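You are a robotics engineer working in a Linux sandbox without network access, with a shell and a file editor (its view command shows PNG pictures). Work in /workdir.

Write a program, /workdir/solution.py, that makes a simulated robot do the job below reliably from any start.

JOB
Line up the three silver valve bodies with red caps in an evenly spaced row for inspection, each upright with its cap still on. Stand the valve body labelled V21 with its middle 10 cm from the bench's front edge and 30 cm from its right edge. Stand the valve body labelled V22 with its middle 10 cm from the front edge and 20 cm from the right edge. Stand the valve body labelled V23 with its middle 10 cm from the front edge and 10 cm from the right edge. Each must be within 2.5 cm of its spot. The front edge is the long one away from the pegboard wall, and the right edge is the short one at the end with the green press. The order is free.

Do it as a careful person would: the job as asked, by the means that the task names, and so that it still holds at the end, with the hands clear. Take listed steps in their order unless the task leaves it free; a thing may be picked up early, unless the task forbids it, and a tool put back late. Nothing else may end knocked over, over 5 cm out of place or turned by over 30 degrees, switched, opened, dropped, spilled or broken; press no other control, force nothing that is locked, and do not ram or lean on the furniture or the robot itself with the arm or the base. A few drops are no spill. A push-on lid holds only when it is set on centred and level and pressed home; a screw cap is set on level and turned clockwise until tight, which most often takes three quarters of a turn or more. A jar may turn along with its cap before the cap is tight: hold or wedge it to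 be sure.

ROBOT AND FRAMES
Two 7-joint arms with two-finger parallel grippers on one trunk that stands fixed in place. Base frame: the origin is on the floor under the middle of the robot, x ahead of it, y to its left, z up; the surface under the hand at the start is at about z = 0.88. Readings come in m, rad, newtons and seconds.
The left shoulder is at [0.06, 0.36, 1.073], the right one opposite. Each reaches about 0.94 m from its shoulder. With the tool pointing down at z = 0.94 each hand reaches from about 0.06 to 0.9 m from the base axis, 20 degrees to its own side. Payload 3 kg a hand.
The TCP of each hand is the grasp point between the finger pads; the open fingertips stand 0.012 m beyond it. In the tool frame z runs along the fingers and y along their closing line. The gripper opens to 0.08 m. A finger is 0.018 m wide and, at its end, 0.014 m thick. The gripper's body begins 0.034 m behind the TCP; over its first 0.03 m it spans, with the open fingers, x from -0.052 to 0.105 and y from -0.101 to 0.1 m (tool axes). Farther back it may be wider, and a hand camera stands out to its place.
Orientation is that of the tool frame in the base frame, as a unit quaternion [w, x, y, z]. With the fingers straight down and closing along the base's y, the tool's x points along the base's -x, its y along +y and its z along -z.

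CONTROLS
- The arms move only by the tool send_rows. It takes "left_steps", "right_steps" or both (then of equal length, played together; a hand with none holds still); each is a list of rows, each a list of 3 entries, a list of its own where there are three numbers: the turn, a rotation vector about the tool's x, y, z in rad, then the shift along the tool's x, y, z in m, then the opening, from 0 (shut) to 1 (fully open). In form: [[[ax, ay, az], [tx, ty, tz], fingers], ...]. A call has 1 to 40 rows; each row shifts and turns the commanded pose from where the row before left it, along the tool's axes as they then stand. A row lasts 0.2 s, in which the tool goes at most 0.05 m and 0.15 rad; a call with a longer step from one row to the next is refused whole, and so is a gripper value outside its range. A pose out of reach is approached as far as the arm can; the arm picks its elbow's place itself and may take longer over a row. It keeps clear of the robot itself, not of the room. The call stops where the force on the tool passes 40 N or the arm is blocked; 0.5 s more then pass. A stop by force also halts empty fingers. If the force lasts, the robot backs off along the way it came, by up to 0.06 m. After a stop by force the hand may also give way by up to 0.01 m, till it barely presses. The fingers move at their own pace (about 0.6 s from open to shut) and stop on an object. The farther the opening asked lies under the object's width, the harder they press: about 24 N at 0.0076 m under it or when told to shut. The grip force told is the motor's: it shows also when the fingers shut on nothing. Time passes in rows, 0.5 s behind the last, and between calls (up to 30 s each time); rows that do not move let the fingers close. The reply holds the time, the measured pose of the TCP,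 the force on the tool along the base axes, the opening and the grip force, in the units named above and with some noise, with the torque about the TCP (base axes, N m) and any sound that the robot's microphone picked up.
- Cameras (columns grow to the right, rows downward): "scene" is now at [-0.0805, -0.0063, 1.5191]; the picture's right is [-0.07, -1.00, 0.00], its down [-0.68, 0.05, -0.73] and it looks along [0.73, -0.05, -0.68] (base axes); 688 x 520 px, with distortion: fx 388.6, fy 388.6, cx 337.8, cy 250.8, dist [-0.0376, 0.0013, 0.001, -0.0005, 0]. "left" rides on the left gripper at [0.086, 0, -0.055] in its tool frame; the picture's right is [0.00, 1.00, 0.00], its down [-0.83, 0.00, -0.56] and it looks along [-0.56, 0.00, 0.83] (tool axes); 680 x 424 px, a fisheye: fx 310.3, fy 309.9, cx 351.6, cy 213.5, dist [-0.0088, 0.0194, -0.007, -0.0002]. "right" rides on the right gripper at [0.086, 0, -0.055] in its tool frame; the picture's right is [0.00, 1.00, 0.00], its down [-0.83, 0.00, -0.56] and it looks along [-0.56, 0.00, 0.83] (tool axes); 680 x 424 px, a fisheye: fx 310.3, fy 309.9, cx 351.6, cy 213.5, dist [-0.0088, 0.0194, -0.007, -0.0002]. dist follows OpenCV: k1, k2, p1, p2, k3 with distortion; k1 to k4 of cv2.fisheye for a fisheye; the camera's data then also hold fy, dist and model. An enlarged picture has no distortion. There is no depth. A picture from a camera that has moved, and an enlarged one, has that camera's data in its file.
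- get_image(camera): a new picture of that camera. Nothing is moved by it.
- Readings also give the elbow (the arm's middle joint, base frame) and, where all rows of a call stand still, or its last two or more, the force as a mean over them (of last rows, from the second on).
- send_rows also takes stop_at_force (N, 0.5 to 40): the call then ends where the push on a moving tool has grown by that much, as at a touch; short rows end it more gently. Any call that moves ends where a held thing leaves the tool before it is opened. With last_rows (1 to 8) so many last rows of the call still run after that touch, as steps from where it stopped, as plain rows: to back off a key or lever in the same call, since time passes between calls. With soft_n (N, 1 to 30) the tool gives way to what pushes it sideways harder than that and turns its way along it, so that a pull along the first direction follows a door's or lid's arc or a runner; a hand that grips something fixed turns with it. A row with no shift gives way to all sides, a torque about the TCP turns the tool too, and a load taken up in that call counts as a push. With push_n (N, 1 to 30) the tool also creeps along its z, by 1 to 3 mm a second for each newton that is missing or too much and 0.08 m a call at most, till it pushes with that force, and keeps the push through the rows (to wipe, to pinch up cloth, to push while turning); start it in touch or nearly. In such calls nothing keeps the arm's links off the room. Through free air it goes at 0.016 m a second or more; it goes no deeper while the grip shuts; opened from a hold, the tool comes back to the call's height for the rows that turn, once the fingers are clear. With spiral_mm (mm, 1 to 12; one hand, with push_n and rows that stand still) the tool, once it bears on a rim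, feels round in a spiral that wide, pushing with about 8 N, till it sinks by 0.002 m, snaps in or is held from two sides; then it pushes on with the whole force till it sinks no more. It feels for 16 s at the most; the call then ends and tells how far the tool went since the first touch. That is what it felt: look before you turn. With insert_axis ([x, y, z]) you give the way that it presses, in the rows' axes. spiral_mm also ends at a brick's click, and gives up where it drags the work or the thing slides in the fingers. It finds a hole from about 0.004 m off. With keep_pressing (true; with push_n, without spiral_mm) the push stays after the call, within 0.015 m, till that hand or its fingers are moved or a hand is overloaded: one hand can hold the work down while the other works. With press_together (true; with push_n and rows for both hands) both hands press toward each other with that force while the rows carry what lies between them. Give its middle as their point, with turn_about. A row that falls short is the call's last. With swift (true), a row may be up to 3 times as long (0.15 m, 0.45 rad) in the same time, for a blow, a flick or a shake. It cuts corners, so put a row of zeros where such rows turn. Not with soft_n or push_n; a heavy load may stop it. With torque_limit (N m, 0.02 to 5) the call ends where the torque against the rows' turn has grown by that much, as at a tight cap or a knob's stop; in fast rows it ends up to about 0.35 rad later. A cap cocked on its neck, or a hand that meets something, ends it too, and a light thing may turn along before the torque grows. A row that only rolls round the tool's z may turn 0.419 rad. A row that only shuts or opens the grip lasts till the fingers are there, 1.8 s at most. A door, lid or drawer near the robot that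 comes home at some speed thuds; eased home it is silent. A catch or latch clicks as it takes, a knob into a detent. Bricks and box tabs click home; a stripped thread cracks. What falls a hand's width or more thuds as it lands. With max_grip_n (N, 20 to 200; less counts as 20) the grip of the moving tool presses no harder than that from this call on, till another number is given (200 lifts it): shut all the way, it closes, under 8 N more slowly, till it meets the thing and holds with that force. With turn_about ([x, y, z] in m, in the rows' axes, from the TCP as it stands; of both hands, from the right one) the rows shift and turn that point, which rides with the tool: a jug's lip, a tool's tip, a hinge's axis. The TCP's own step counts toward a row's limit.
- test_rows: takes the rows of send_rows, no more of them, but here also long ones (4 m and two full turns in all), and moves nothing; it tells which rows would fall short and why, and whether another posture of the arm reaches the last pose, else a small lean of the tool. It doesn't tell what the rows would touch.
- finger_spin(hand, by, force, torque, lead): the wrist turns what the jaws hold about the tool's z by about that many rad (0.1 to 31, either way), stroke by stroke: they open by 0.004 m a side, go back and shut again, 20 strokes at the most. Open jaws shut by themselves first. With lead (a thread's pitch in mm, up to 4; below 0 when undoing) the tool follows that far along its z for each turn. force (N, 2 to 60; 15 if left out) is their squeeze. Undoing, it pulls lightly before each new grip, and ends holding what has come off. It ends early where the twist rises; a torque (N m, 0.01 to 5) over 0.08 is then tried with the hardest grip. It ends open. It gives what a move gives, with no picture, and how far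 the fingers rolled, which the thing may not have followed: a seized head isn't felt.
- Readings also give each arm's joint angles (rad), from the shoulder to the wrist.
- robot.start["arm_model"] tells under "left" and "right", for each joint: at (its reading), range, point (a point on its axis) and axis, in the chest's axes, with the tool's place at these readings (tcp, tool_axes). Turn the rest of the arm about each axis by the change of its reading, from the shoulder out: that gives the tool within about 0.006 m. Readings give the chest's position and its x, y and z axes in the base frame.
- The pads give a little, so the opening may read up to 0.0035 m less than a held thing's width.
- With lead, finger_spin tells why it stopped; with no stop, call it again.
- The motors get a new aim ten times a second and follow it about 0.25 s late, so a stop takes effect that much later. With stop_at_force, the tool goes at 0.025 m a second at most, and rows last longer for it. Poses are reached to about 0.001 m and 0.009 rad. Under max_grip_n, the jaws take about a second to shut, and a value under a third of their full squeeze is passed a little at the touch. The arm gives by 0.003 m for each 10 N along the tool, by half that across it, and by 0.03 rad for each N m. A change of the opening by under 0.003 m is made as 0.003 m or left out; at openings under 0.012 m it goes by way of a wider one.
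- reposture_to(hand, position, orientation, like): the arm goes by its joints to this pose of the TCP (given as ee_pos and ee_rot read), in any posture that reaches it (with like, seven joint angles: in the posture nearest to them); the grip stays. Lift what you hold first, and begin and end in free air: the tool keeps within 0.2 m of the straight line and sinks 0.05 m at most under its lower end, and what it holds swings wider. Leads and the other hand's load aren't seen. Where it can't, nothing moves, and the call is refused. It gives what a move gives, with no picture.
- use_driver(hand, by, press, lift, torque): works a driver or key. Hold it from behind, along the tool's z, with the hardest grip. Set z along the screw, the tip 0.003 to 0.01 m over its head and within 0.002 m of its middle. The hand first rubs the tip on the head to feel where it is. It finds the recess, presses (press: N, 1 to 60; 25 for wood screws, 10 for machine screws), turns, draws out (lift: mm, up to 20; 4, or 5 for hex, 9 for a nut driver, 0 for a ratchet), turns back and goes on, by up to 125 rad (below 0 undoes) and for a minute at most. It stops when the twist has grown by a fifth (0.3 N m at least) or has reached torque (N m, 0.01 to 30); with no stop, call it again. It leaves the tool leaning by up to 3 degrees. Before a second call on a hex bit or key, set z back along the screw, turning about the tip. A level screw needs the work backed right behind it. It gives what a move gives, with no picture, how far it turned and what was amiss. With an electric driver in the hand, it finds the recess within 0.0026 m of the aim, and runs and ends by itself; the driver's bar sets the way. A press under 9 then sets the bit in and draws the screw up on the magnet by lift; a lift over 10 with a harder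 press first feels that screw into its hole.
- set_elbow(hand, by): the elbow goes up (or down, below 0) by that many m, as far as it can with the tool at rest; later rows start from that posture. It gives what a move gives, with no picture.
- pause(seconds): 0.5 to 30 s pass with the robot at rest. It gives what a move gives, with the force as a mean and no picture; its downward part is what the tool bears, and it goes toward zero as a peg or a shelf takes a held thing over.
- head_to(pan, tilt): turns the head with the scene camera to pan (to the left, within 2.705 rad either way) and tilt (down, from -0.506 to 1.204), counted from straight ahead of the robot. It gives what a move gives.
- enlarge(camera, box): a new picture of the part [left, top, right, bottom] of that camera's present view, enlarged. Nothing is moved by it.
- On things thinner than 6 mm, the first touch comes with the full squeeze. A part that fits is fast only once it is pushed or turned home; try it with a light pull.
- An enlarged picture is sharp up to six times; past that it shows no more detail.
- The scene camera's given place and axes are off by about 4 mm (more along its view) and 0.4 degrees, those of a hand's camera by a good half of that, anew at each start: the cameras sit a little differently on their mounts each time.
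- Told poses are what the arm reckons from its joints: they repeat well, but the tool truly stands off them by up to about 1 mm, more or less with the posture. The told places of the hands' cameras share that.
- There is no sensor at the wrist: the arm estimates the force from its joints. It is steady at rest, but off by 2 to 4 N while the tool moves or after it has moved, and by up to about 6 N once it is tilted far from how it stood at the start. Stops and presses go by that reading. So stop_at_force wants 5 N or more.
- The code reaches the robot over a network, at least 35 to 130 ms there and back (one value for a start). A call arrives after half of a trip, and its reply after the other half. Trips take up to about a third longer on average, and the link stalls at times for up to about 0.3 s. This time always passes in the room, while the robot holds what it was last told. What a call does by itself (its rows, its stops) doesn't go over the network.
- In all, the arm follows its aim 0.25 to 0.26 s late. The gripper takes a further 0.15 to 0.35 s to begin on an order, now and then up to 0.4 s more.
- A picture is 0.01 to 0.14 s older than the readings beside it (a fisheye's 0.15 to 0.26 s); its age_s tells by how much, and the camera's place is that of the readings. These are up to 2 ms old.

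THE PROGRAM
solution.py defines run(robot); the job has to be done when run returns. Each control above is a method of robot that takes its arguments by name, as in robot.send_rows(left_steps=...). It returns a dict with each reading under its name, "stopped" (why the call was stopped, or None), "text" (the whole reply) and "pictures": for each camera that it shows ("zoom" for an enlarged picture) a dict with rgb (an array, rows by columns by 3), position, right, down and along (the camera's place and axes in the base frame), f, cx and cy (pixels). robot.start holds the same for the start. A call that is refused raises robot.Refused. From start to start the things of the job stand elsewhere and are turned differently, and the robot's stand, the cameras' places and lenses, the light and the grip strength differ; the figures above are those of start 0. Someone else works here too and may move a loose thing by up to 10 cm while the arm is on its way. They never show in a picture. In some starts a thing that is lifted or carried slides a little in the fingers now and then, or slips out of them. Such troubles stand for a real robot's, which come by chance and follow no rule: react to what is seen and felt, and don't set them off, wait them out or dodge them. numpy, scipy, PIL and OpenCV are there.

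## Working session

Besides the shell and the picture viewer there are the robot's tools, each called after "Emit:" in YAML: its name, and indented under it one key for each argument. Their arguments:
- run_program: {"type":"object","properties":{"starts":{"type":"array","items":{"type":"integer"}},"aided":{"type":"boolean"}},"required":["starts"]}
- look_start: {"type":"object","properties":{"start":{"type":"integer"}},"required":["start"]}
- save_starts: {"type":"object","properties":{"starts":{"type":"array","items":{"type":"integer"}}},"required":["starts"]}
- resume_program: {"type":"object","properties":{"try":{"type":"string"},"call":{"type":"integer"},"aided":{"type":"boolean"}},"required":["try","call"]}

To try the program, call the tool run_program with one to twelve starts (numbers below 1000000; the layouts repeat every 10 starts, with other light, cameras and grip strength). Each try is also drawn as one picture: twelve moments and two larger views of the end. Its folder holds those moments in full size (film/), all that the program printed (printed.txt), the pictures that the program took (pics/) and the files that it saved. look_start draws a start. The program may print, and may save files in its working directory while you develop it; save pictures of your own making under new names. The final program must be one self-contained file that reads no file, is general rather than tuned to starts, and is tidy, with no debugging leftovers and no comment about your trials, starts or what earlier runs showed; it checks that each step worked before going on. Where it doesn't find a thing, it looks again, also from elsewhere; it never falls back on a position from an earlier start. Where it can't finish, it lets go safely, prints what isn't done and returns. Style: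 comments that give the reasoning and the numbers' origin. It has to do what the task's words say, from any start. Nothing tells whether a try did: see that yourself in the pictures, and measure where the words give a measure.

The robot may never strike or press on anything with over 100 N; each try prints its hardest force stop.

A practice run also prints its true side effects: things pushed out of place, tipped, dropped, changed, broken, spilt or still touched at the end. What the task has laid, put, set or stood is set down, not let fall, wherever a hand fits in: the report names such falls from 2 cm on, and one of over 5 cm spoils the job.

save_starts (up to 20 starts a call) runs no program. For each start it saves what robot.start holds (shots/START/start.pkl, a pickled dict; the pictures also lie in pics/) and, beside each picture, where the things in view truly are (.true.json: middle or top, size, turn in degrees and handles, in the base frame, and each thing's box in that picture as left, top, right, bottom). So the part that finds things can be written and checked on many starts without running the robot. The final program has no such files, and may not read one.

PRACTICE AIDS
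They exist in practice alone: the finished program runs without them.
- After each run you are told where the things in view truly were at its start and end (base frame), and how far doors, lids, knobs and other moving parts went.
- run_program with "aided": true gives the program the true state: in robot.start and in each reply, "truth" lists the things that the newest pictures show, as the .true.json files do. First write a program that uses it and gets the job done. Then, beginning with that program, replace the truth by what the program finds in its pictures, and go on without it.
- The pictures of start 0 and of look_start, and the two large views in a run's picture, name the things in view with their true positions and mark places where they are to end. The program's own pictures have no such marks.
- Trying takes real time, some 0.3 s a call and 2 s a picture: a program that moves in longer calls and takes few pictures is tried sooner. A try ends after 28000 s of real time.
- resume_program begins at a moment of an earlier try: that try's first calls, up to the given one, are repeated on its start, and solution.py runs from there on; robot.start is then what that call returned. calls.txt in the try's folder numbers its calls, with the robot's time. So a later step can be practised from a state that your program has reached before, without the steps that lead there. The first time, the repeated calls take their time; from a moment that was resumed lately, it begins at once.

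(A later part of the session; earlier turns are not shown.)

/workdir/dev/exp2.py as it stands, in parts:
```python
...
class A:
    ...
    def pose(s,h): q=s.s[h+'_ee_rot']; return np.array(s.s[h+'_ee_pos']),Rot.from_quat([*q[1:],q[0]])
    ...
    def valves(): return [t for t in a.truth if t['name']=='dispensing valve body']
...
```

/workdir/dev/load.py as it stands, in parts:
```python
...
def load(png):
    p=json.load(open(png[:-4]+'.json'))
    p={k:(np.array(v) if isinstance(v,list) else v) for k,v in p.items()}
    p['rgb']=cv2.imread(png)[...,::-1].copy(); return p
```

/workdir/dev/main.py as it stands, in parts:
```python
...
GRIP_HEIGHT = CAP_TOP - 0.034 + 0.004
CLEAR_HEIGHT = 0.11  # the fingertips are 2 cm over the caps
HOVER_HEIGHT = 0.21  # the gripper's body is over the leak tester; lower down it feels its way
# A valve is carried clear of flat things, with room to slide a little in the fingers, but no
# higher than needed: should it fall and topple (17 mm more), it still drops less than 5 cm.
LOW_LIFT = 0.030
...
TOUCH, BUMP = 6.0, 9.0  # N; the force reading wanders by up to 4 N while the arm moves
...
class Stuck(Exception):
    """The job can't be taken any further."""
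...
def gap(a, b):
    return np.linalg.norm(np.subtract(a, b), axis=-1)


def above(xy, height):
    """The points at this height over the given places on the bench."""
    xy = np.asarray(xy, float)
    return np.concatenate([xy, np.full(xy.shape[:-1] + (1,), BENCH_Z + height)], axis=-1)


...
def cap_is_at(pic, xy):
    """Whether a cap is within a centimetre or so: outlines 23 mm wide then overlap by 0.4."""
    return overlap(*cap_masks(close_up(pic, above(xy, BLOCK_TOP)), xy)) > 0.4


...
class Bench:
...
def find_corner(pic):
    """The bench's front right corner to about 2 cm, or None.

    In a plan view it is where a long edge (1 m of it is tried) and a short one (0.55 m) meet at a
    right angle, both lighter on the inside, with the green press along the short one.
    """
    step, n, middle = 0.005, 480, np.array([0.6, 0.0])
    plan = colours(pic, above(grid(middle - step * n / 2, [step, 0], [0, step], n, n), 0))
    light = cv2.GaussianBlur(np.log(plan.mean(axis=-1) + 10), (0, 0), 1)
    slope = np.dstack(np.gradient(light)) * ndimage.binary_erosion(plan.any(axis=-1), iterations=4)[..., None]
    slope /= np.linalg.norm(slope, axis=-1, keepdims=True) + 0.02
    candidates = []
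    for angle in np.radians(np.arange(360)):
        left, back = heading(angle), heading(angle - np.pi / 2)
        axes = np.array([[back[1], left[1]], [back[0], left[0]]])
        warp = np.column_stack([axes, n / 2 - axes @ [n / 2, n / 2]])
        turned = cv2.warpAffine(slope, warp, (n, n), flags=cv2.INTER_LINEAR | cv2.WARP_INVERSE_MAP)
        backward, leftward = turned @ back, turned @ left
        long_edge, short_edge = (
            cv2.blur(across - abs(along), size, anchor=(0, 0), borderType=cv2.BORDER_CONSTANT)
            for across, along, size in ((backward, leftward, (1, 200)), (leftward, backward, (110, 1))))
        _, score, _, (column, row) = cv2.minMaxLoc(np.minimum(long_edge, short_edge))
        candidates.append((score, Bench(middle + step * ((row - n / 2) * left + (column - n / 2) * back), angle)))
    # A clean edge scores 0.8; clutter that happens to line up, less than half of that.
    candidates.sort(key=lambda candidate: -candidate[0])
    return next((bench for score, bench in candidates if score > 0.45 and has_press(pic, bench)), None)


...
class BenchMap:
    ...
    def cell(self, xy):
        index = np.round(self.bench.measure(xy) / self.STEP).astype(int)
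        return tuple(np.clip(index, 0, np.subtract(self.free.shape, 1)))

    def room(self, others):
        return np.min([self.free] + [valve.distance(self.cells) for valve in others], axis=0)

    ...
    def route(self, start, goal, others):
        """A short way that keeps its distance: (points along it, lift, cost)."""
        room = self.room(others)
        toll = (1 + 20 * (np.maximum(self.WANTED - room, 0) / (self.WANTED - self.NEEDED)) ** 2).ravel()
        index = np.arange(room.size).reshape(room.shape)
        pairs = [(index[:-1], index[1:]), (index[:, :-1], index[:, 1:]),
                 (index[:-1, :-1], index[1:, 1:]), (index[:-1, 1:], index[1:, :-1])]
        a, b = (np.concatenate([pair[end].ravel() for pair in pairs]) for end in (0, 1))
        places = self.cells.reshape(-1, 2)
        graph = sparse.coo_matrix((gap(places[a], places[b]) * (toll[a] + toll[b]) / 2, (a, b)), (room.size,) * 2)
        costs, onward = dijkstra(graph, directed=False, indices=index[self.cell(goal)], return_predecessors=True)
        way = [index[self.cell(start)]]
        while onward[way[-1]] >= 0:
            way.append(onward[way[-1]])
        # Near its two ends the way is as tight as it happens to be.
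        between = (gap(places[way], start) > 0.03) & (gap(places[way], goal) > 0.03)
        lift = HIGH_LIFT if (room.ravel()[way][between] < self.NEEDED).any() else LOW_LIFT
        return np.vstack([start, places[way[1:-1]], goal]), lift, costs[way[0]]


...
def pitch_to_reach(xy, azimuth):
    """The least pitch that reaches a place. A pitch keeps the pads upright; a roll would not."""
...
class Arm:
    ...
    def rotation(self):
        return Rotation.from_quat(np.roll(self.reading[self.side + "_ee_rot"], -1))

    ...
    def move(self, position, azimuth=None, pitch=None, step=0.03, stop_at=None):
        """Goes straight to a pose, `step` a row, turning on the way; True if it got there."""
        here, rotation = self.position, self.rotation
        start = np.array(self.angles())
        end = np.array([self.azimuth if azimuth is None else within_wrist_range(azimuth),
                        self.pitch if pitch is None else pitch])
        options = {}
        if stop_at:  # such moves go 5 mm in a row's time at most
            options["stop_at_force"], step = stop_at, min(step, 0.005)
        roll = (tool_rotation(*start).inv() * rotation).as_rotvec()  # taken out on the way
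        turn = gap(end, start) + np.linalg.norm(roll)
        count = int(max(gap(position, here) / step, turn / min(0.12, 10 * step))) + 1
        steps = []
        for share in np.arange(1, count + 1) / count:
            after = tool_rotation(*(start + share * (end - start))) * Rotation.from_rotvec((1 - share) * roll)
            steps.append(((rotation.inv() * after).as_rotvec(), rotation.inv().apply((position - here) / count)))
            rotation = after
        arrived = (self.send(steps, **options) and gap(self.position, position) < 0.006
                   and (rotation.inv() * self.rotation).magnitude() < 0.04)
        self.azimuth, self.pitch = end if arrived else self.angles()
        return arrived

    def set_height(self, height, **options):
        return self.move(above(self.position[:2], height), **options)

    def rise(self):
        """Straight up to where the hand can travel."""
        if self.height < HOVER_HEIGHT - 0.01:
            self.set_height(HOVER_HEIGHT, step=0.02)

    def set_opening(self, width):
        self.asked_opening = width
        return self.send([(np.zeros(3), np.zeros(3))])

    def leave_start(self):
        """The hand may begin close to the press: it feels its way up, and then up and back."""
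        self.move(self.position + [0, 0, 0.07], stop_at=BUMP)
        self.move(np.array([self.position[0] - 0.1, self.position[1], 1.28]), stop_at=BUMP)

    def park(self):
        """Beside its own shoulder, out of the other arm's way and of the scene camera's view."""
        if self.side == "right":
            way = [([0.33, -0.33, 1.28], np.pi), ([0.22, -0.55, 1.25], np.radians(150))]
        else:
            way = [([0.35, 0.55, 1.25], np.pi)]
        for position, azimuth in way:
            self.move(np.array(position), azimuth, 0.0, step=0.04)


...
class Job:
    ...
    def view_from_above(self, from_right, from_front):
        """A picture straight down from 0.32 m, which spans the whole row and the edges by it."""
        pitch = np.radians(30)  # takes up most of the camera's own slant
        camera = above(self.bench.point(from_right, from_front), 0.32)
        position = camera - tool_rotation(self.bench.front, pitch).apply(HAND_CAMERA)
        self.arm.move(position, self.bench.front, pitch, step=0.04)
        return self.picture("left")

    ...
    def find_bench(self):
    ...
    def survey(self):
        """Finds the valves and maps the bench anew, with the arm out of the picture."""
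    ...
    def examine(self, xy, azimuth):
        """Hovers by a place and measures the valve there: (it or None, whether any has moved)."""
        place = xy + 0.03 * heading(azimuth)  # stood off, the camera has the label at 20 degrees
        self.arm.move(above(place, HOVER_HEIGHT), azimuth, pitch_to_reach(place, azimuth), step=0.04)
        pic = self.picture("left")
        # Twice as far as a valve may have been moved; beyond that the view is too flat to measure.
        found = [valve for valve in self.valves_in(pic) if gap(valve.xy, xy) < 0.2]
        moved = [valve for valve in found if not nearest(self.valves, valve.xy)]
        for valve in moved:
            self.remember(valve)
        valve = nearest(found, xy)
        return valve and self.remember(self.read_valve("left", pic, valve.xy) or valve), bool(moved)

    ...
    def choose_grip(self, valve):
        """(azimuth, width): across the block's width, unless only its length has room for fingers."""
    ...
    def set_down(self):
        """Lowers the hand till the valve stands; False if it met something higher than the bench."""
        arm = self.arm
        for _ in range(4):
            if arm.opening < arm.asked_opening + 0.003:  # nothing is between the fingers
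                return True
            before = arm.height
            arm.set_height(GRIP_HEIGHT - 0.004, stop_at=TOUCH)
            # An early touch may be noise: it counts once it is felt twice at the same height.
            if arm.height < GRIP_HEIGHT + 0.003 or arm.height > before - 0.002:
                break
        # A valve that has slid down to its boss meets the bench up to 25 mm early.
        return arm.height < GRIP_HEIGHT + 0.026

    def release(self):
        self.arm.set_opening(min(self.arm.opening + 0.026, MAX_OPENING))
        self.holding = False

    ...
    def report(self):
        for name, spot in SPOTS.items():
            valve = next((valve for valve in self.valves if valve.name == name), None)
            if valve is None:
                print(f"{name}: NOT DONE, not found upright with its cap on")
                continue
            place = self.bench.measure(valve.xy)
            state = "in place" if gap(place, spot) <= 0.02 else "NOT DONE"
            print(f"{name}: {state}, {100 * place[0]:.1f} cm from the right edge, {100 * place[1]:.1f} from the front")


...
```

Emit:
resume_program:
  try: "010_start207"
  call: 117

```text
start 207: the program ran to its end; ended at 177 s after 1 calls; force stops 0; side effects: module is still touched; picture: runs/013_start207/film.png
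truly, at the start (base frame, m): dispensing valve body middle [0.516, -0.092, 0.916], turned -115.0 degrees; workbench top top [1.153, 0.403, 0.88], turned -135.0 degrees; dispensing valve body middle [0.573, 0.078, 0.916], turned -165.0 degrees; dispensing valve body middle [0.615, -0.035, 0.916], turned -135.0 degrees; dust cap middle [0.573, 0.078, 0.948], turned -165.0 degrees; bronze bush middle [0.435, -0.258, 0.912], slid to 0.0 (shut 0.0, open 0.01); press ram middle [0.583, -0.308, 1.043], slid to 0.0 (shut 0.0, open 0.026); stem guide block middle [0.435, -0.258, 0.895], turned -141.0 degrees; bronze bush middle [0.499, -0.202, 0.912], slid to 0.0 (shut 0.0, open 0.01); stem guide block middle [0.499, -0.202, 0.895], turned -127.0 degrees; dust cap middle [0.516, -0.092, 0.948], turned -115.0 degrees; press lever middle [0.585, -0.388, 1.164], turned to -0.0 degrees (shut 0.0, open 105.0); dust cap middle [0.615, -0.035, 0.948], turned -135.0 degrees; vent button middle [0.719, -0.194, 0.932], slid to -0.0 (shut 0.0, open 0.003); hex key middle [0.795, 0.095, 0.881], turned -130.0 degrees; test button middle [0.764, -0.149, 0.932], slid to -0.0 (shut 0.0, open 0.003)
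truly, at the end (base frame, m): dispensing valve body middle [0.489, -0.061, 0.916], turned -125.0 degrees; dispensing valve body middle [0.39, -0.032, 0.916], turned -136.0 degrees; dispensing valve body middle [0.615, -0.035, 0.916], turned -135.0 degrees; dust cap middle [0.489, -0.062, 0.949], turned -125.0 degrees; bronze bush middle [0.499, -0.202, 0.912], slid to 0.0 (shut 0.0, open 0.01); stem guide block middle [0.499, -0.202, 0.895], turned -127.0 degrees; dust cap middle [0.39, -0.032, 0.948], turned -136.0 degrees; bronze bush middle [0.435, -0.258, 0.912], slid to 0.0 (shut 0.0, open 0.01); stem guide block middle [0.435, -0.258, 0.895], turned -141.0 degrees; vent button middle [0.719, -0.194, 0.932], slid to -0.0 (shut 0.0, open 0.003); test button middle [0.764, -0.149, 0.932], slid to -0.0 (shut 0.0, open 0.003); press ram middle [0.583, -0.308, 1.043], slid to 0.0 (shut 0.0, open 0.026); tester power switch middle [0.813, -0.089, 0.928], turned to -25.0 degrees (shut -25.0, open 25.0); top tool cabinet drawer middle [0.614, 0.008, 0.64], slid to 0.0 (shut 0.0, open 0.475); hex key middle [0.795, 0.095, 0.881], turned -130.0 degrees; pressure regulator knob middle [0.846, -0.141, 1.094], turned to 0.0 degrees (shut 0.0, open 270.0)
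truly, parts that move: bronze bush slides from 0 (shut) to 10 (open) mm: 0 at the start, 0 to 0 on the way, 0 at the end; press ram slides from 0 (shut) to 26 (open) mm: 0 at the start, 0 to 0 on the way, 0 at the end; press lever turns from 0 (shut) to 105 (open) degrees: -0 at the start, -0 to -0 on the way, -0 at the end; vent button slides from 0 (shut) to 3 (open) mm: -0 at the start, -0 to -0 on the way, -0 at the end; test button slides from 0 (shut) to 3 (open) mm: -0 at the start, -0 to -0 on the way, -0 at the end; tester power switch turns from -25 (shut) to 25 (open) degrees: -25 at the start, -25 to -25 on the way, -25 at the end; pressure regulator knob turns from 0 (shut) to 270 (open) degrees: 0 at the start, 0 to 0 on the way, 0 at the end; clamp pad slides from 0 (shut) to 3 (open) mm: -0 at the start, -0 to -0 on the way, -0 at the end
STOPPED: stopped in row 3 (left hand): the force on the tool changed by as much as was asked; the commanded pose now lies on the row's line, as far along as the tool got
{'time': 176.7, 'left_ee_pos': [0.5195, -0.0827, 0.9208], 'left_wrist_force': [0.6, -0.1, -2.4], 'left_wrist_torque': [0.01, -0.16, -0.02], 'left_opening': 0.038, 'left_finger_force': 30.4}
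```

Emit:
resume_program:
  try: "010_start207"
  call: 116

```text
start 207: the program ran to its end; ended at 174 s after 1 calls; force stops 0; side effects: none; picture: runs/014_start207/film.png
truly, at the start (base frame, m): dispensing valve body middle [0.516, -0.092, 0.916], turned -115.0 degrees; workbench top top [1.153, 0.403, 0.88], turned -135.0 degrees; dispensing valve body middle [0.573, 0.078, 0.916], turned -165.0 degrees; dispensing valve body middle [0.615, -0.035, 0.916], turned -135.0 degrees; dust cap middle [0.573, 0.078, 0.948], turned -165.0 degrees; bronze bush middle [0.435, -0.258, 0.912], slid to 0.0 (shut 0.0, open 0.01); press ram middle [0.583, -0.308, 1.043], slid to 0.0 (shut 0.0, open 0.026); stem guide block middle [0.435, -0.258, 0.895], turned -141.0 degrees; bronze bush middle [0.499, -0.202, 0.912], slid to 0.0 (shut 0.0, open 0.01); stem guide block middle [0.499, -0.202, 0.895], turned -127.0 degrees; dust cap middle [0.516, -0.092, 0.948], turned -115.0 degrees; press lever middle [0.585, -0.388, 1.164], turned to -0.0 degrees (shut 0.0, open 105.0); dust cap middle [0.615, -0.035, 0.948], turned -135.0 degrees; vent button middle [0.719, -0.194, 0.932], slid to -0.0 (shut 0.0, open 0.003); hex key middle [0.795, 0.095, 0.881], turned -130.0 degrees; test button middle [0.764, -0.149, 0.932], slid to -0.0 (shut 0.0, open 0.003)
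truly, at the end (base frame, m): dispensing valve body middle [0.488, -0.061, 0.916], turned -126.0 degrees; dispensing valve body middle [0.408, -0.015, 0.916], turned -138.0 degrees; dispensing valve body middle [0.615, -0.035, 0.916], turned -135.0 degrees; dust cap middle [0.489, -0.061, 0.948], turned -126.0 degrees; dust cap middle [0.615, -0.035, 0.948], turned -135.0 degrees; dust cap middle [0.409, -0.015, 0.948], turned -138.0 degrees; bronze bush middle [0.499, -0.202, 0.912], slid to 0.0 (shut 0.0, open 0.01); stem guide block middle [0.499, -0.202, 0.895], turned -127.0 degrees; bronze bush middle [0.435, -0.258, 0.912], slid to 0.0 (shut 0.0, open 0.01); stem guide block middle [0.435, -0.258, 0.895], turned -141.0 degrees; vent button middle [0.719, -0.194, 0.932], slid to -0.0 (shut 0.0, open 0.003); test button middle [0.764, -0.149, 0.932], slid to -0.0 (shut 0.0, open 0.003); press ram middle [0.583, -0.308, 1.043], slid to 0.0 (shut 0.0, open 0.026); tester power switch middle [0.813, -0.089, 0.928], turned to -25.0 degrees (shut -25.0, open 25.0); hex key middle [0.795, 0.095, 0.881], turned -130.0 degrees; top tool cabinet drawer middle [0.614, 0.008, 0.64], slid to 0.0 (shut 0.0, open 0.475)
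truly, parts that move: bronze bush slides from 0 (shut) to 10 (open) mm: 0 at the start, 0 to 0 on the way, 0 at the end; press ram slides from 0 (shut) to 26 (open) mm: 0 at the start, 0 to 0 on the way, 0 at the end; press lever turns from 0 (shut) to 105 (open) degrees: -0 at the start, -0 to -0 on the way, -0 at the end; vent button slides from 0 (shut) to 3 (open) mm: -0 at the start, -0 to -0 on the way, -0 at the end; test button slides from 0 (shut) to 3 (open) mm: -0 at the start, -0 to -0 on the way, -0 at the end; tester power switch turns from -25 (shut) to 25 (open) degrees: -25 at the start, -25 to -25 on the way, -25 at the end; pressure regulator knob turns from 0 (shut) to 270 (open) degrees: 0 at the start, 0 to 0 on the way, 0 at the end; clamp pad slides from 0 (shut) to 3 (open) mm: -0 at the start, -0 to -0 on the way, -0 at the end
STOPPED: None
{'time': 173.8, 'left_ee_pos': [0.5331, -0.0719, 0.944], 'left_wrist_force': [2.0, -0.2, 1.4], 'left_wrist_torque': [0.06, 0.16, 0.02], 'left_opening': 0.0289, 'left_finger_force': 0.1}
```

```bash
cd /workdir && cp dev/main.py solution.py && ls runs/010_start207/film runs/010_start207 && cat runs/010_start207/pics/144_left.json | head -40 && python3 - <<'E'
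import json,glob
for f in sorted(glob.glob('/workdir/runs/010_start207/pics/*_left.json')):
    j=json.load(open(f)); print(f[-13:], [round(x,3) for x in j['position']], [round(x,2) for x in j['along']])
E
```

```text
runs/010_start207:
calls.txt
film
film.png
pics
printed.txt
solution.py

runs/010_start207/film:
00_0s.png
01_28s.png
02_44s.png
03_66s.png
04_89s.png
05_105s.png
06_131s.png
07_152s.png
08_186s.png
09_229s.png
10_268s.png
11_294s.png
{"position": [0.425, -0.023, 1.1442], "right": [0.5343, 0.8452, 0.0052], "down": [0.6948, -0.4427, 0.5667], "along": [0.4813, -0.2992, -0.8239], "f": 310.3, "cx": 351.6, "cy": 213.5, "fy": 309.9, "dist": [-0.0088, 0.0194, -0.007, -0.0002], "model": "fisheye", "age_s": 0.2}000_left.json [0.433, 0.143, 1.155] [0.56, -0.0, -0.83]
016_left.json [0.366, -0.004, 1.198] [0.05, -0.05, -1.0]
026_left.json [0.538, 0.184, 1.144] [0.15, -0.54, -0.83]
031_left.json [0.548, 0.155, 1.046] [0.16, -0.54, -0.83]
035_left.json [0.547, 0.155, 0.98] [0.16, -0.54, -0.82]
046_left.json [0.539, 0.184, 1.144] [0.16, -0.54, -0.82]
057_left.json [0.407, -0.044, 1.141] [0.51, -0.23, -0.83]
062_left.json [0.441, -0.061, 1.045] [0.51, -0.23, -0.83]
066_left.json [0.44, -0.061, 0.981] [0.51, -0.23, -0.83]
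077_left.json [0.403, 0.002, 1.145] [0.49, -0.29, -0.82]
087_left.json [0.534, 0.185, 1.144] [0.18, -0.53, -0.83]
092_left.json [0.539, 0.154, 1.045] [0.18, -0.53, -0.83]
095_left.json [0.542, 0.155, 0.98] [0.17, -0.54, -0.82]
116_left.json [0.311, 0.045, 1.145] [0.39, -0.4, -0.83]
126_left.json [0.422, -0.024, 1.144] [0.48, -0.3, -0.83]
131_left.json [0.45, -0.041, 1.046] [0.48, -0.3, -0.83]
134_left.json [0.449, -0.04, 0.981] [0.48, -0.3, -0.83]
144_left.json [0.425, -0.023, 1.144] [0.48, -0.3, -0.82]
155_left.json [0.424, -0.023, 1.147] [0.48, -0.3, -0.83]
160_left.json [0.449, -0.043, 1.045] [0.48, -0.3, -0.83]
163_left.json [0.448, -0.042, 0.982] [0.48, -0.3, -0.83]
178_left.json [0.381, 0.114, 1.145] [0.4, -0.4, -0.82]
188_left.json [0.528, 0.043, 1.144] [0.41, -0.39, -0.83]
193_left.json [0.556, 0.021, 1.046] [0.39, -0.4, -0.83]
196_left.json [0.556, 0.02, 0.981] [0.39, -0.4, -0.83]
218_left.json [0.24, -0.026, 1.145] [0.4, -0.4, -0.83]
229_left.json [0.377, -0.024, 1.199] [0.05, -0.05, -1.0]
```

View /workdir/runs/010_start207/film.png

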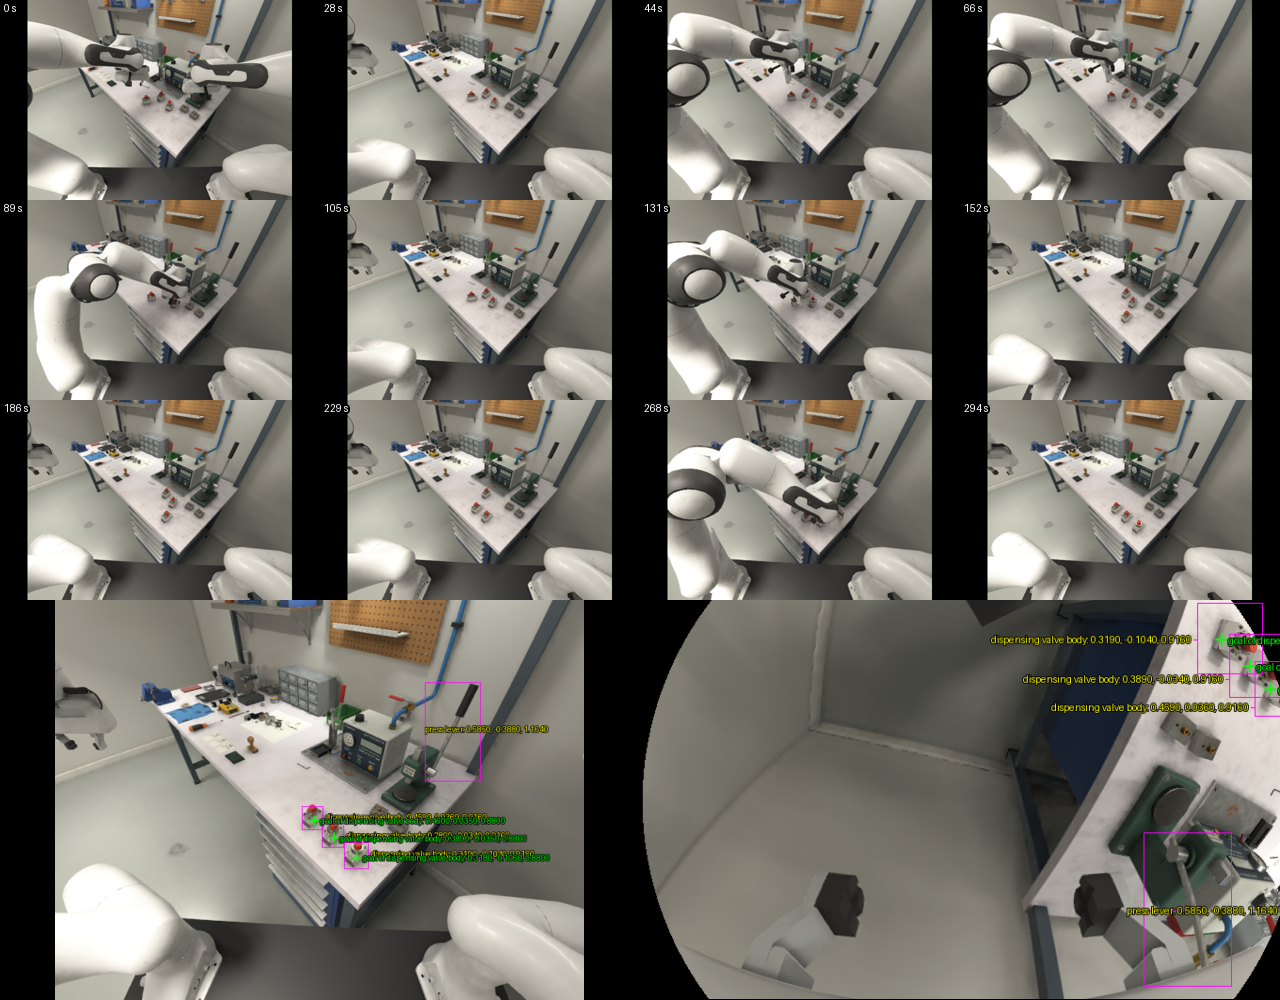

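```bash
cd /workdir && cat > solution.py <<'E'
def run(robot):
    s = robot.start
    print("STOPPED:", s["stopped"])
    print({k: s[k] for k in ("time", "left_ee_pos", "left_wrist_force", "left_wrist_torque", "left_opening", "left_finger_force")})
    robot.get_image(camera="left")
E
```

```text
(no output)
```

Emit:
resume_program:
  try: "010_start207"
  call: 30

```text
start 207: the program ran to its end; ended at 59 s after 1 calls; force stops 0; side effects: module is still touched; picture: runs/015_start207/film.png
truly, at the start (base frame, m): dispensing valve body middle [0.516, -0.092, 0.916], turned -115.0 degrees; workbench top top [1.153, 0.403, 0.88], turned -135.0 degrees; dispensing valve body middle [0.573, 0.078, 0.916], turned -165.0 degrees; dispensing valve body middle [0.615, -0.035, 0.916], turned -135.0 degrees; dust cap middle [0.573, 0.078, 0.948], turned -165.0 degrees; bronze bush middle [0.435, -0.258, 0.912], slid to 0.0 (shut 0.0, open 0.01); press ram middle [0.583, -0.308, 1.043], slid to 0.0 (shut 0.0, open 0.026); stem guide block middle [0.435, -0.258, 0.895], turned -141.0 degrees; bronze bush middle [0.499, -0.202, 0.912], slid to 0.0 (shut 0.0, open 0.01); stem guide block middle [0.499, -0.202, 0.895], turned -127.0 degrees; dust cap middle [0.516, -0.092, 0.948], turned -115.0 degrees; press lever middle [0.585, -0.388, 1.164], turned to -0.0 degrees (shut 0.0, open 105.0); dust cap middle [0.615, -0.035, 0.948], turned -135.0 degrees; vent button middle [0.719, -0.194, 0.932], slid to -0.0 (shut 0.0, open 0.003); hex key middle [0.795, 0.095, 0.881], turned -130.0 degrees; test button middle [0.764, -0.149, 0.932], slid to -0.0 (shut 0.0, open 0.003)
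truly, at the end (base frame, m): dispensing valve body middle [0.516, -0.092, 0.916], turned -115.0 degrees; dispensing valve body middle [0.57, 0.078, 0.945], turned -164.0 degrees; dispensing valve body middle [0.615, -0.035, 0.916], turned -135.0 degrees; dust cap middle [0.57, 0.077, 0.978], turned -164.0 degrees; dust cap middle [0.615, -0.035, 0.948], turned -135.0 degrees; dust cap middle [0.516, -0.092, 0.948], turned -115.0 degrees; hex key middle [0.795, 0.095, 0.881], turned -130.0 degrees; bronze bush middle [0.499, -0.202, 0.912], slid to 0.0 (shut 0.0, open 0.01); stem guide block middle [0.499, -0.202, 0.895], turned -127.0 degrees; tester power switch middle [0.813, -0.089, 0.928], turned to -25.0 degrees (shut -25.0, open 25.0); test button middle [0.764, -0.149, 0.932], slid to -0.0 (shut 0.0, open 0.003); vent button middle [0.719, -0.194, 0.932], slid to -0.0 (shut 0.0, open 0.003); top tool cabinet drawer middle [0.614, 0.008, 0.64], slid to 0.0 (shut 0.0, open 0.475); bronze bush middle [0.435, -0.258, 0.912], slid to 0.0 (shut 0.0, open 0.01); stem guide block middle [0.435, -0.258, 0.895], turned -141.0 degrees; pressure regulator knob middle [0.846, -0.141, 1.094], turned to 0.0 degrees (shut 0.0, open 270.0)
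truly, parts that move: bronze bush slides from 0 (shut) to 10 (open) mm: 0 at the start, 0 to 0 on the way, 0 at the end; press ram slides from 0 (shut) to 26 (open) mm: 0 at the start, 0 to 0 on the way, 0 at the end; press lever turns from 0 (shut) to 105 (open) degrees: -0 at the start, -0 to -0 on the way, -0 at the end; vent button slides from 0 (shut) to 3 (open) mm: -0 at the start, -0 to -0 on the way, -0 at the end; test button slides from 0 (shut) to 3 (open) mm: -0 at the start, -0 to -0 on the way, -0 at the end; tester power switch turns from -25 (shut) to 25 (open) degrees: -25 at the start, -25 to -25 on the way, -25 at the end; pressure regulator knob turns from 0 (shut) to 270 (open) degrees: 0 at the start, 0 to 0 on the way, 0 at the end; clamp pad slides from 0 (shut) to 3 (open) mm: -0 at the start, -0 to -0 on the way, -0 at the end
STOPPED: None
{'time': 58.5, 'left_ee_pos': [0.5715, 0.0728, 0.9554], 'left_wrist_force': [0.6, -1.9, -3.7], 'left_wrist_torque': [0.21, 0.08, -0.1], 'left_opening': 0.0378, 'left_finger_force': 29.8}
```

Emit:
resume_program:
  try: "010_start207"
  call: 32

```text
start 207: the program ran to its end; ended at 62 s after 1 calls; force stops 0; side effects: module is still touched; picture: runs/016_start207/film.png
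truly, at the start (base frame, m): dispensing valve body middle [0.516, -0.092, 0.916], turned -115.0 degrees; workbench top top [1.153, 0.403, 0.88], turned -135.0 degrees; dispensing valve body middle [0.573, 0.078, 0.916], turned -165.0 degrees; dispensing valve body middle [0.615, -0.035, 0.916], turned -135.0 degrees; dust cap middle [0.573, 0.078, 0.948], turned -165.0 degrees; bronze bush middle [0.435, -0.258, 0.912], slid to 0.0 (shut 0.0, open 0.01); press ram middle [0.583, -0.308, 1.043], slid to 0.0 (shut 0.0, open 0.026); stem guide block middle [0.435, -0.258, 0.895], turned -141.0 degrees; bronze bush middle [0.499, -0.202, 0.912], slid to 0.0 (shut 0.0, open 0.01); stem guide block middle [0.499, -0.202, 0.895], turned -127.0 degrees; dust cap middle [0.516, -0.092, 0.948], turned -115.0 degrees; press lever middle [0.585, -0.388, 1.164], turned to -0.0 degrees (shut 0.0, open 105.0); dust cap middle [0.615, -0.035, 0.948], turned -135.0 degrees; vent button middle [0.719, -0.194, 0.932], slid to -0.0 (shut 0.0, open 0.003); hex key middle [0.795, 0.095, 0.881], turned -130.0 degrees; test button middle [0.764, -0.149, 0.932], slid to -0.0 (shut 0.0, open 0.003)
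truly, at the end (base frame, m): dispensing valve body middle [0.516, -0.092, 0.916], turned -115.0 degrees; dispensing valve body middle [0.571, 0.078, 0.916], turned -164.0 degrees; dispensing valve body middle [0.615, -0.035, 0.916], turned -135.0 degrees; dust cap middle [0.571, 0.077, 0.948], turned -164.0 degrees; dust cap middle [0.615, -0.035, 0.948], turned -135.0 degrees; dust cap middle [0.516, -0.092, 0.948], turned -115.0 degrees; hex key middle [0.795, 0.095, 0.881], turned -130.0 degrees; bronze bush middle [0.499, -0.202, 0.912], slid to 0.0 (shut 0.0, open 0.01); stem guide block middle [0.499, -0.202, 0.895], turned -127.0 degrees; tester power switch middle [0.813, -0.089, 0.928], turned to -25.0 degrees (shut -25.0, open 25.0); test button middle [0.764, -0.149, 0.932], slid to -0.0 (shut 0.0, open 0.003); top tool cabinet drawer middle [0.614, 0.008, 0.64], slid to 0.0 (shut 0.0, open 0.475); vent button middle [0.719, -0.194, 0.932], slid to -0.0 (shut 0.0, open 0.003); bronze bush middle [0.435, -0.258, 0.912], slid to 0.0 (shut 0.0, open 0.01); stem guide block middle [0.435, -0.258, 0.895], turned -141.0 degrees; pressure regulator knob middle [0.846, -0.141, 1.094], turned to 0.0 degrees (shut 0.0, open 270.0)
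truly, parts that move: bronze bush slides from 0 (shut) to 10 (open) mm: 0 at the start, 0 to 0 on the way, 0 at the end; press ram slides from 0 (shut) to 26 (open) mm: 0 at the start, 0 to 0 on the way, 0 at the end; press lever turns from 0 (shut) to 105 (open) degrees: -0 at the start, -0 to -0 on the way, -0 at the end; vent button slides from 0 (shut) to 3 (open) mm: -0 at the start, -0 to -0 on the way, -0 at the end; test button slides from 0 (shut) to 3 (open) mm: -0 at the start, -0 to -0 on the way, -0 at the end; tester power switch turns from -25 (shut) to 25 (open) degrees: -25 at the start, -25 to -25 on the way, -25 at the end; top tool cabinet drawer slides from 0 (shut) to 475 (open) mm: 0 at the start, 0 to 0 on the way, 0 at the end; pressure regulator knob turns from 0 (shut) to 270 (open) degrees: 0 at the start, 0 to 0 on the way, 0 at the end
STOPPED: stopped in row 2 (left hand): the force on the tool changed by as much as was asked; the commanded pose now lies on the row's line, as far along as the tool got
{'time': 61.7, 'left_ee_pos': [0.5723, 0.073, 0.9256], 'left_wrist_force': [-0.5, -2.1, -2.1], 'left_wrist_torque': [0.26, -0.1, -0.06], 'left_opening': 0.0378, 'left_finger_force': 29.8}
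```

```bash
cd /workdir && cp dev/main.py solution.py && python3 dev/mont.py 2>&1 | head -5; cat dev/mont.py; ls runs | tail -3
```

```text
Traceback (most recent call last):
  File "/workdir/dev/mont.py", line 12, in <module>
    cv2.imwrite(sys.argv[1],mont([cv2.imread(f) for f in sys.argv[3:]],int(sys.argv[2]),2000))
                ~~~~~~~~^^^
IndexError: list index out of range
import sys,cv2,numpy as np
def mont(ims,cols,w=None):
    H=max(i.shape[0] for i in ims); W=max(i.shape[1] for i in ims)
    rows=(len(ims)+cols-1)//cols
    o=np.zeros((rows*H,cols*W,3),np.uint8)
    for k,i in enumerate(ims):
        if i.ndim==2: i=np.dstack([i]*3)
        o[k//cols*H:k//cols*H+i.shape[0],k%cols*W:k%cols*W+i.shape[1]]=i
    if w and o.shape[1]>w: o=cv2.resize(o,None,fx=w/o.shape[1],fy=w/o.shape[1],interpolation=cv2.INTER_AREA)
    return o
if __name__=='__main__':
    cv2.imwrite(sys.argv[1],mont([cv2.imread(f) for f in sys.argv[3:]],int(sys.argv[2]),2000))
014_start207
015_start207
016_start207
```

```bash
cd /workdir && cat > dev/exp_boss.py <<'E'


def work(self):
    for arm in (self.arm, Arm(self.robot, "right")):
        arm.leave_start(); arm.park()
    self.find_bench(); self.survey()
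    arm = self.arm
    valve = self.valves[0]
    for k in range(5):
        valve, _ = self.examine(valve.xy, self.choose_grip(valve)[0])
        azimuth, width = self.choose_grip(valve)
        arm.asked_opening = 0.062
        arm.move(above(valve.xy, CLEAR_HEIGHT), azimuth, 0.0, stop_at=BUMP)
        arm.move(above(valve.xy, 0.060), azimuth, 0.0, stop_at=TOUCH)
        arm.set_opening(0.029)
        arm.set_height(GRIP_HEIGHT + LOW_LIFT + 0.001 * k, step=0.005)
        for _ in range(2):
            arm.set_height(GRIP_HEIGHT - 0.004, stop_at=TOUCH, step=STEP)
            print(k, round(arm.height, 4), arm.opening, arm.reading["left_wrist_force"], (arm.reading["stopped"] or "")[:110])
        self.release(); arm.rise()
Job.work = work
E
(cat dev/main.py dev/exp_boss.py; echo "STEP = 0.005") > solution.py
```

```text
(no output)
```

Emit:
run_program:
  starts: [207]
  aided: true

```text
start 207: the program ran to its end; ended at 140 s after 78 calls; force stops 0; side effects: none; picture: runs/017_start207/film.png
truly, at the start (base frame, m): dispensing valve body middle [0.516, -0.092, 0.916], turned -115.0 degrees; workbench top top [1.153, 0.403, 0.88], turned -135.0 degrees; dispensing valve body middle [0.573, 0.078, 0.916], turned -165.0 degrees; dispensing valve body middle [0.615, -0.035, 0.916], turned -135.0 degrees; dust cap middle [0.573, 0.078, 0.948], turned -165.0 degrees; bronze bush middle [0.435, -0.258, 0.912], slid to 0.0 (shut 0.0, open 0.01); press ram middle [0.583, -0.308, 1.043], slid to 0.0 (shut 0.0, open 0.026); stem guide block middle [0.435, -0.258, 0.895], turned -141.0 degrees; bronze bush middle [0.499, -0.202, 0.912], slid to 0.0 (shut 0.0, open 0.01); stem guide block middle [0.499, -0.202, 0.895], turned -127.0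 degrees; dust cap middle [0.516, -0.092, 0.948], turned -115.0 degrees; press lever middle [0.585, -0.388, 1.164], turned to -0.0 degrees (shut 0.0, open 105.0); dust cap middle [0.615, -0.035, 0.948], turned -135.0 degrees; vent button middle [0.719, -0.194, 0.932], slid to -0.0 (shut 0.0, open 0.003); hex key middle [0.795, 0.095, 0.881], turned -130.0 degrees; test button middle [0.764, -0.149, 0.932], slid to -0.0 (shut 0.0, open 0.003)
truly, at the end (base frame, m): dispensing valve body middle [0.514, -0.102, 0.916], turned -115.0 degrees; workbench top top [1.153, 0.403, 0.88], turned -135.0 degrees; dispensing valve body middle [0.573, 0.078, 0.916], turned -165.0 degrees; dispensing valve body middle [0.615, -0.035, 0.916], turned -135.0 degrees; dust cap middle [0.514, -0.102, 0.948], turned -115.0 degrees; dust cap middle [0.615, -0.035, 0.948], turned -135.0 degrees; bronze bush middle [0.499, -0.202, 0.912], slid to 0.0 (shut 0.0, open 0.01); stem guide block middle [0.499, -0.202, 0.895], turned -127.0 degrees; press ram middle [0.583, -0.308, 1.043], slid to 0.0 (shut 0.0, open 0.026); dust cap middle [0.573, 0.078, 0.948], turned -165.0 degrees; bronze bush middle [0.435, -0.258, 0.912], slid to 0.0 (shut 0.0, open 0.01); stem guide block middle [0.435, -0.258, 0.895], turned -141.0 degrees; vent button middle [0.719, -0.194, 0.932], slid to -0.0 (shut 0.0, open 0.003); test button middle [0.764, -0.149, 0.932], slid to -0.0 (shut 0.0, open 0.003); press lever middle [0.585, -0.388, 1.164], turned to -0.0 degrees (shut 0.0, open 105.0); pressure regulator knob middle [0.846, -0.141, 1.094], turned to 0.0 degrees (shut 0.0, open 270.0)
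truly, parts that move: bronze bush slides from 0 (shut) to 10 (open) mm: 0 at the start, 0 to 0 on the way, 0 at the end; press ram slides from 0 (shut) to 26 (open) mm: 0 at the start, 0 to 0 on the way, 0 at the end; press lever turns from 0 (shut) to 105 (open) degrees: -0 at the start, -0 to -0 on the way, -0 at the end; vent button slides from 0 (shut) to 3 (open) mm: -0 at the start, -0 to -0 on the way, -0 at the end; test button slides from 0 (shut) to 3 (open) mm: -0 at the start, -0 to -0 on the way, -0 at the end; pressure regulator knob turns from 0 (shut) to 270 (open) degrees: 0 at the start, 0 to 0 on the way, 0 at the end; tester power switch turns from -25 (shut) to 25 (open) degrees: -25 at the start, -25 to -25 on the way, -25 at the end; top tool cabinet drawer slides from 0 (shut) to 475 (open) mm: 0 at the start, 0 to 0 on the way, 0 at the end
0 0.0594 0.0354 [0.4, -1.9, -0.8] stopped in row 5 (left hand): the force on the tool changed by as much as was asked; the commanded pose now li
0 0.0594 0.0354 [-0.3, -1.4, -1.0] stopped in row 3 (left hand): the force on the tool changed by as much as was asked; the commanded pose now li
1 0.0602 0.0354 [3.1, -0.8, -2.1] stopped in row 5 (left hand): the force on the tool changed by as much as was asked; the commanded pose now li
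1 0.0602 0.0354 [2.8, -0.6, -1.7] stopped in row 2 (left hand): the force on the tool changed by as much as was asked; the commanded pose now li
2 0.061 0.0354 [1.2, -1.2, -0.8] stopped in row 6 (left hand): the force on the tool changed by as much as was asked; the commanded pose now li
2 0.061 0.0354 [1.1, -1.6, -0.8] stopped in row 2 (left hand): the force on the tool changed by as much as was asked; the commanded pose now li
3 0.0599 0.0354 [1.3, -2.0, -1.8] stopped in row 6 (left hand): the force on the tool changed by as much as was asked; the commanded pose now li
3 0.0598 0.0354 [0.7, -2.6, -2.8] stopped in row 2 (left hand): the force on the tool changed by as much as was asked; the commanded pose now li
4 0.0597 0.0354 [2.4, -0.4, -2.2] stopped in row 6 (left hand): the force on the tool changed by as much as was asked; the commanded pose now li
4 0.0595 0.0354 [2.0, -0.6, -2.5] stopped in row 2 (left hand): the force on the tool changed by as much as was asked; the commanded pose now li
V21: NOT DONE, 24.2 cm from the right edge, 23.6 from the front
V22: NOT DONE, 40.4 cm from the right edge, 14.7 from the front
V23: NOT DONE, 35.5 cm from the right edge, 25.6 from the front
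```

```bash
cd /workdir && cp dev/main.py solution.py
```

```text
(no output)
```

```bash
cd /workdir && cp dev/main.py dev/main_v1.py && python3 - <<'E'
import pickle, glob, numpy as np
for f in sorted(glob.glob('shots/*/start.pkl'), key=lambda s:int(s.split('/')[1])):
    s=pickle.load(open(f,'rb')); print(f.split('/')[1], s['left_ee_pos'], s['right_ee_pos'], s['left_ee_rot'], s['right_ee_rot'])
E
awk 'length>105' dev/main.py | wc -l; awk 'length>110{print FILENAME": "FNR": "length}' dev/main.py
```

```text
0 [0.5467, 0.2316, 1.0844] [0.5652, -0.2178, 1.1099] [0.001, 0.001, 1.0, 0.0] [0.0, 0.0, 1.0, 0.0]
1 [0.6035, 0.3148, 1.1187] [0.5275, -0.1512, 1.1424] [0.0, 0.001, 1.0, 0.0] [0.0, 0.0, 1.0, 0.0]
2 [0.611, 0.3323, 1.1095] [0.6095, -0.2799, 1.0767] [0.0, 0.0, 1.0, 0.0] [0.001, 0.0, 1.0, 0.001]
3 [0.5444, 0.23, 1.101] [0.5035, -0.2163, 1.1317] [0.0, -0.001, 1.0, 0.0] [0.0, 0.0, 1.0, 0.0]
4 [0.4855, 0.2248, 1.081] [0.5158, -0.1625, 1.1187] [0.0, 0.0, 1.0, 0.0] [0.0, 0.0, 1.0, 0.0]
5 [0.6079, 0.2917, 1.0731] [0.5723, -0.2246, 1.1258] [0.0, 0.0, 1.0, 0.0] [0.0, -0.002, 1.0, 0.0]
6 [0.5908, 0.2427, 1.1688] [0.4502, -0.181, 1.0795] [0.0, 0.0, 1.0, -0.001] [0.0, 0.0, 1.0, 0.0]
7 [0.5424, 0.1549, 1.073] [0.4989, -0.2104, 1.157] [0.0, 0.0, 1.0, 0.0] [0.001, -0.001, 1.0, 0.001]
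8 [0.5718, 0.3353, 1.0616] [0.4365, -0.2124, 1.1175] [0.0, 0.0, 1.0, 0.0] [0.0, 0.0, 1.0, 0.0]
9 [0.5057, 0.2716, 1.1441] [0.4778, -0.1878, 1.1179] [0.001, 0.001, 1.0, 0.0] [0.0, 0.0, 1.0, 0.0]
10 [0.6117, 0.2781, 1.0838] [0.6714, -0.1612, 1.1155] [0.0, 0.0, 1.0, 0.0] [0.0, 0.0, 1.0, 0.0]
11 [0.5778, 0.3617, 1.0944] [0.4516, -0.1773, 1.0655] [0.0, 0.0, 1.0, 0.0] [0.0, 0.0, 1.0, 0.0]
12 [0.4768, 0.2081, 1.0686] [0.4874, -0.2427, 1.1075] [0.0, 0.0, 1.0, 0.0] [0.001, 0.001, 1.0, -0.001]
13 [0.549, 0.2943, 1.1093] [0.6447, -0.1732, 1.1631] [0.0, 0.0, 1.0, 0.0] [0.0, 0.0, 1.0, 0.0]
14 [0.5303, 0.363, 1.0754] [0.5005, -0.1801, 1.1254] [0.0, 0.0, 1.0, 0.0] [-0.003, 0.001, 1.0, 0.001]
15 [0.4819, 0.2016, 1.1062] [0.5228, -0.2142, 1.1208] [0.0, 0.0, 1.0, 0.0] [0.001, 0.0, 1.0, 0.0]
16 [0.659, 0.1979, 1.0936] [0.5532, -0.1997, 1.1043] [-0.001, -0.001, 1.0, -0.001] [0.001, -0.001, 1.0, 0.0]
17 [0.5828, 0.2153, 1.1124] [0.4725, -0.2914, 1.0736] [0.0, 0.0, 1.0, 0.0] [0.0, 0.0, 1.0, 0.0]
18 [0.6, 0.3581, 1.1104] [0.6062, -0.1625, 1.0936] [0.0, 0.0, 1.0, 0.0] [0.0, -0.001, 1.0, 0.0]
19 [0.5724, 0.2939, 1.148] [0.648, -0.2527, 1.085] [0.0, 0.0, 1.0, 0.0] [0.0, 0.0, 1.0, 0.0]
12
dev/main.py: 400: 114
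dev/main.py: 496: 114
dev/main.py: 497: 113
dev/main.py: 593: 113
dev/main.py: 928: 119
```

```bash
cd /workdir && ls runs/*/log.txt | wc -l && cat runs/*/log.txt | grep -v TEXT | grep -o "stopped in row [0-9]* (.*" | sed 's/row [0-9]*/row N/' | cut -c1-110 | sort | uniq -c; cat runs/*/log.txt | grep -v TEXT | grep "stopped" | grep -v "ask=0.0290" | cut -c1-230 | head -20
```

```text
16
     67 stopped in row N (left hand): the force on the tool changed by as much as was asked; the commanded pose now li
     17 stopped in row N (left hand): the held thing left the tool; the commanded pose is now the measured one 
```

```bash
cd /workdir && python3 - <<'E'
s = open('dev/main.py').read()
def rep(a, b, n=1):
    global s
    assert s.count(a) == n, (a, s.count(a))
    s = s.replace(a, b)

rep('''    def set_height(self, height, **options):
''', '''    def travel(self, position, azimuth, pitch):
        """Through free air. To fall short does no harm, as each picture tells its own pose."""
        self.move(np.array(position), azimuth, pitch, step=0.04)
        if self.reading["stopped"]:
            raise Stuck(f"the {self.side} arm met something in the air")

    def feel_way(self, position):
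        """Slowly toward a place; False if the hand touched something."""
        self.move(position, stop_at=BUMP)
        return not self.reading["stopped"]

    def set_height(self, height, **options):
''')
rep('''        """The hand may begin close to the press: it feels its way up, and then up and back."""
        self.move(self.position + [0, 0, 0.07], stop_at=BUMP)
        self.move(np.array([self.position[0] - 0.1, self.position[1], 1.28]), stop_at=BUMP)
''', '''        """The hand may begin close to the press. It feels its way out: up first, else back first."""
        start = self.position
        clear = above(start[:2] - [0.1, 0], TRAVEL_HEIGHT)
        for first_step in ([0, 0, 0.07], [-0.1, 0, 0]):
            if self.feel_way(start + first_step) and self.feel_way(clear):
                return
            self.feel_way(start)
        raise Stuck(f"the {self.side} hand found no free way from where it began")
''')
rep('''        if self.side == "right":
            way = [([0.33, -0.33, 1.28], np.pi), ([0.22, -0.55, 1.25], np.radians(150))]
        else:
            way = [([0.35, 0.55, 1.25], np.pi)]
        for position, azimuth in way:
            self.move(np.array(position), azimuth, 0.0, step=0.04)
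''', '''        if self.side == "right":  # back first, to pass in front of the press's lever
            self.travel(above([0.33, -0.33], TRAVEL_HEIGHT), np.pi, 0.0)
            self.travel(above([0.22, -0.55], TRAVEL_HEIGHT), np.radians(150), 0.0)
        else:
            self.travel(above([0.35, 0.55], TRAVEL_HEIGHT), np.pi, 0.0)
''')
rep('''HOVER_HEIGHT = 0.21  # the gripper's body is over the leak tester; lower down it feels its way
''', '''HOVER_HEIGHT = 0.21  # the gripper's body is over the leak tester; lower down it feels its way
TRAVEL_HEIGHT = 0.39  # the fingertips are over all on the bench but the press's lever
''')
rep('''        self.arm.move(position, self.bench.front, pitch, step=0.04)
''', '''        self.arm.travel(position, self.bench.front, pitch)
''')
rep('''        self.arm.move(above(place, HOVER_HEIGHT), azimuth, pitch_to_reach(place, azimuth), step=0.04)
''', '''        self.arm.travel(above(place, HOVER_HEIGHT), azimuth, pitch_to_reach(place, azimuth))
''')
rep('''        self.move(np.array(position), azimuth, pitch, step=0.04)
''', '''        self.move(position, azimuth, pitch, step=0.04)
''')
rep('''            arm.set_height(GRIP_HEIGHT - 0.004, stop_at=TOUCH)
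''', '''            # At 15 mm a second, a stop that comes 0.25 s late adds only 13 N to the touch.
            arm.set_height(GRIP_HEIGHT - 0.004, step=0.003, stop_at=TOUCH)
''')
rep('''    """Whether a cap is within a centimetre or so: outlines 23 mm wide then overlap by 0.4."""
''', '''    """Whether a cap is within about 8 mm: two outlines 23 mm wide then overlap by 0.4."""
''')
rep('''        candidates.append((score, Bench(middle + step * ((row - n / 2) * left + (column - n / 2) * back), angle)))
''', '''        corner = middle + step * ((row - n / 2) * left + (column - n / 2) * back)
        candidates.append((score, Bench(corner, angle)))
''')
rep('''        graph = sparse.coo_matrix((gap(places[a], places[b]) * (toll[a] + toll[b]) / 2, (a, b)), (room.size,) * 2)
        costs, onward = dijkstra(graph, directed=False, indices=index[self.cell(goal)], return_predecessors=True)
''', '''        step_costs = gap(places[a], places[b]) * (toll[a] + toll[b]) / 2
        graph = sparse.coo_matrix((step_costs, (a, b)), shape=(room.size, room.size))
        costs, onward = dijkstra(graph, directed=False, indices=index[self.cell(goal)],
                                 return_predecessors=True)
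''')
rep('''            steps.append(((rotation.inv() * after).as_rotvec(), rotation.inv().apply((position - here) / count)))
''', '''            to_tool = rotation.inv()
            steps.append(((to_tool * after).as_rotvec(), to_tool.apply((position - here) / count)))
''')
rep('''            print(f"{name}: {state}, {100 * place[0]:.1f} cm from the right edge, {100 * place[1]:.1f} from the front")
''', '''            print(f"{name}: {state}, {100 * place[0]:.1f} cm from the right edge"
                  f" and {100 * place[1]:.1f} cm from the front edge")
''')
open('dev/main.py', 'w').write(s)
E
python3 -m py_compile dev/main.py && awk 'length>105{print FNR": "length}' dev/main.py; cat dev/main.py dev/dbg2.py > solution.py
```

```text
305: 109
321: 109
335: 108
361: 106
388: 110
577: 108
596: 110
```

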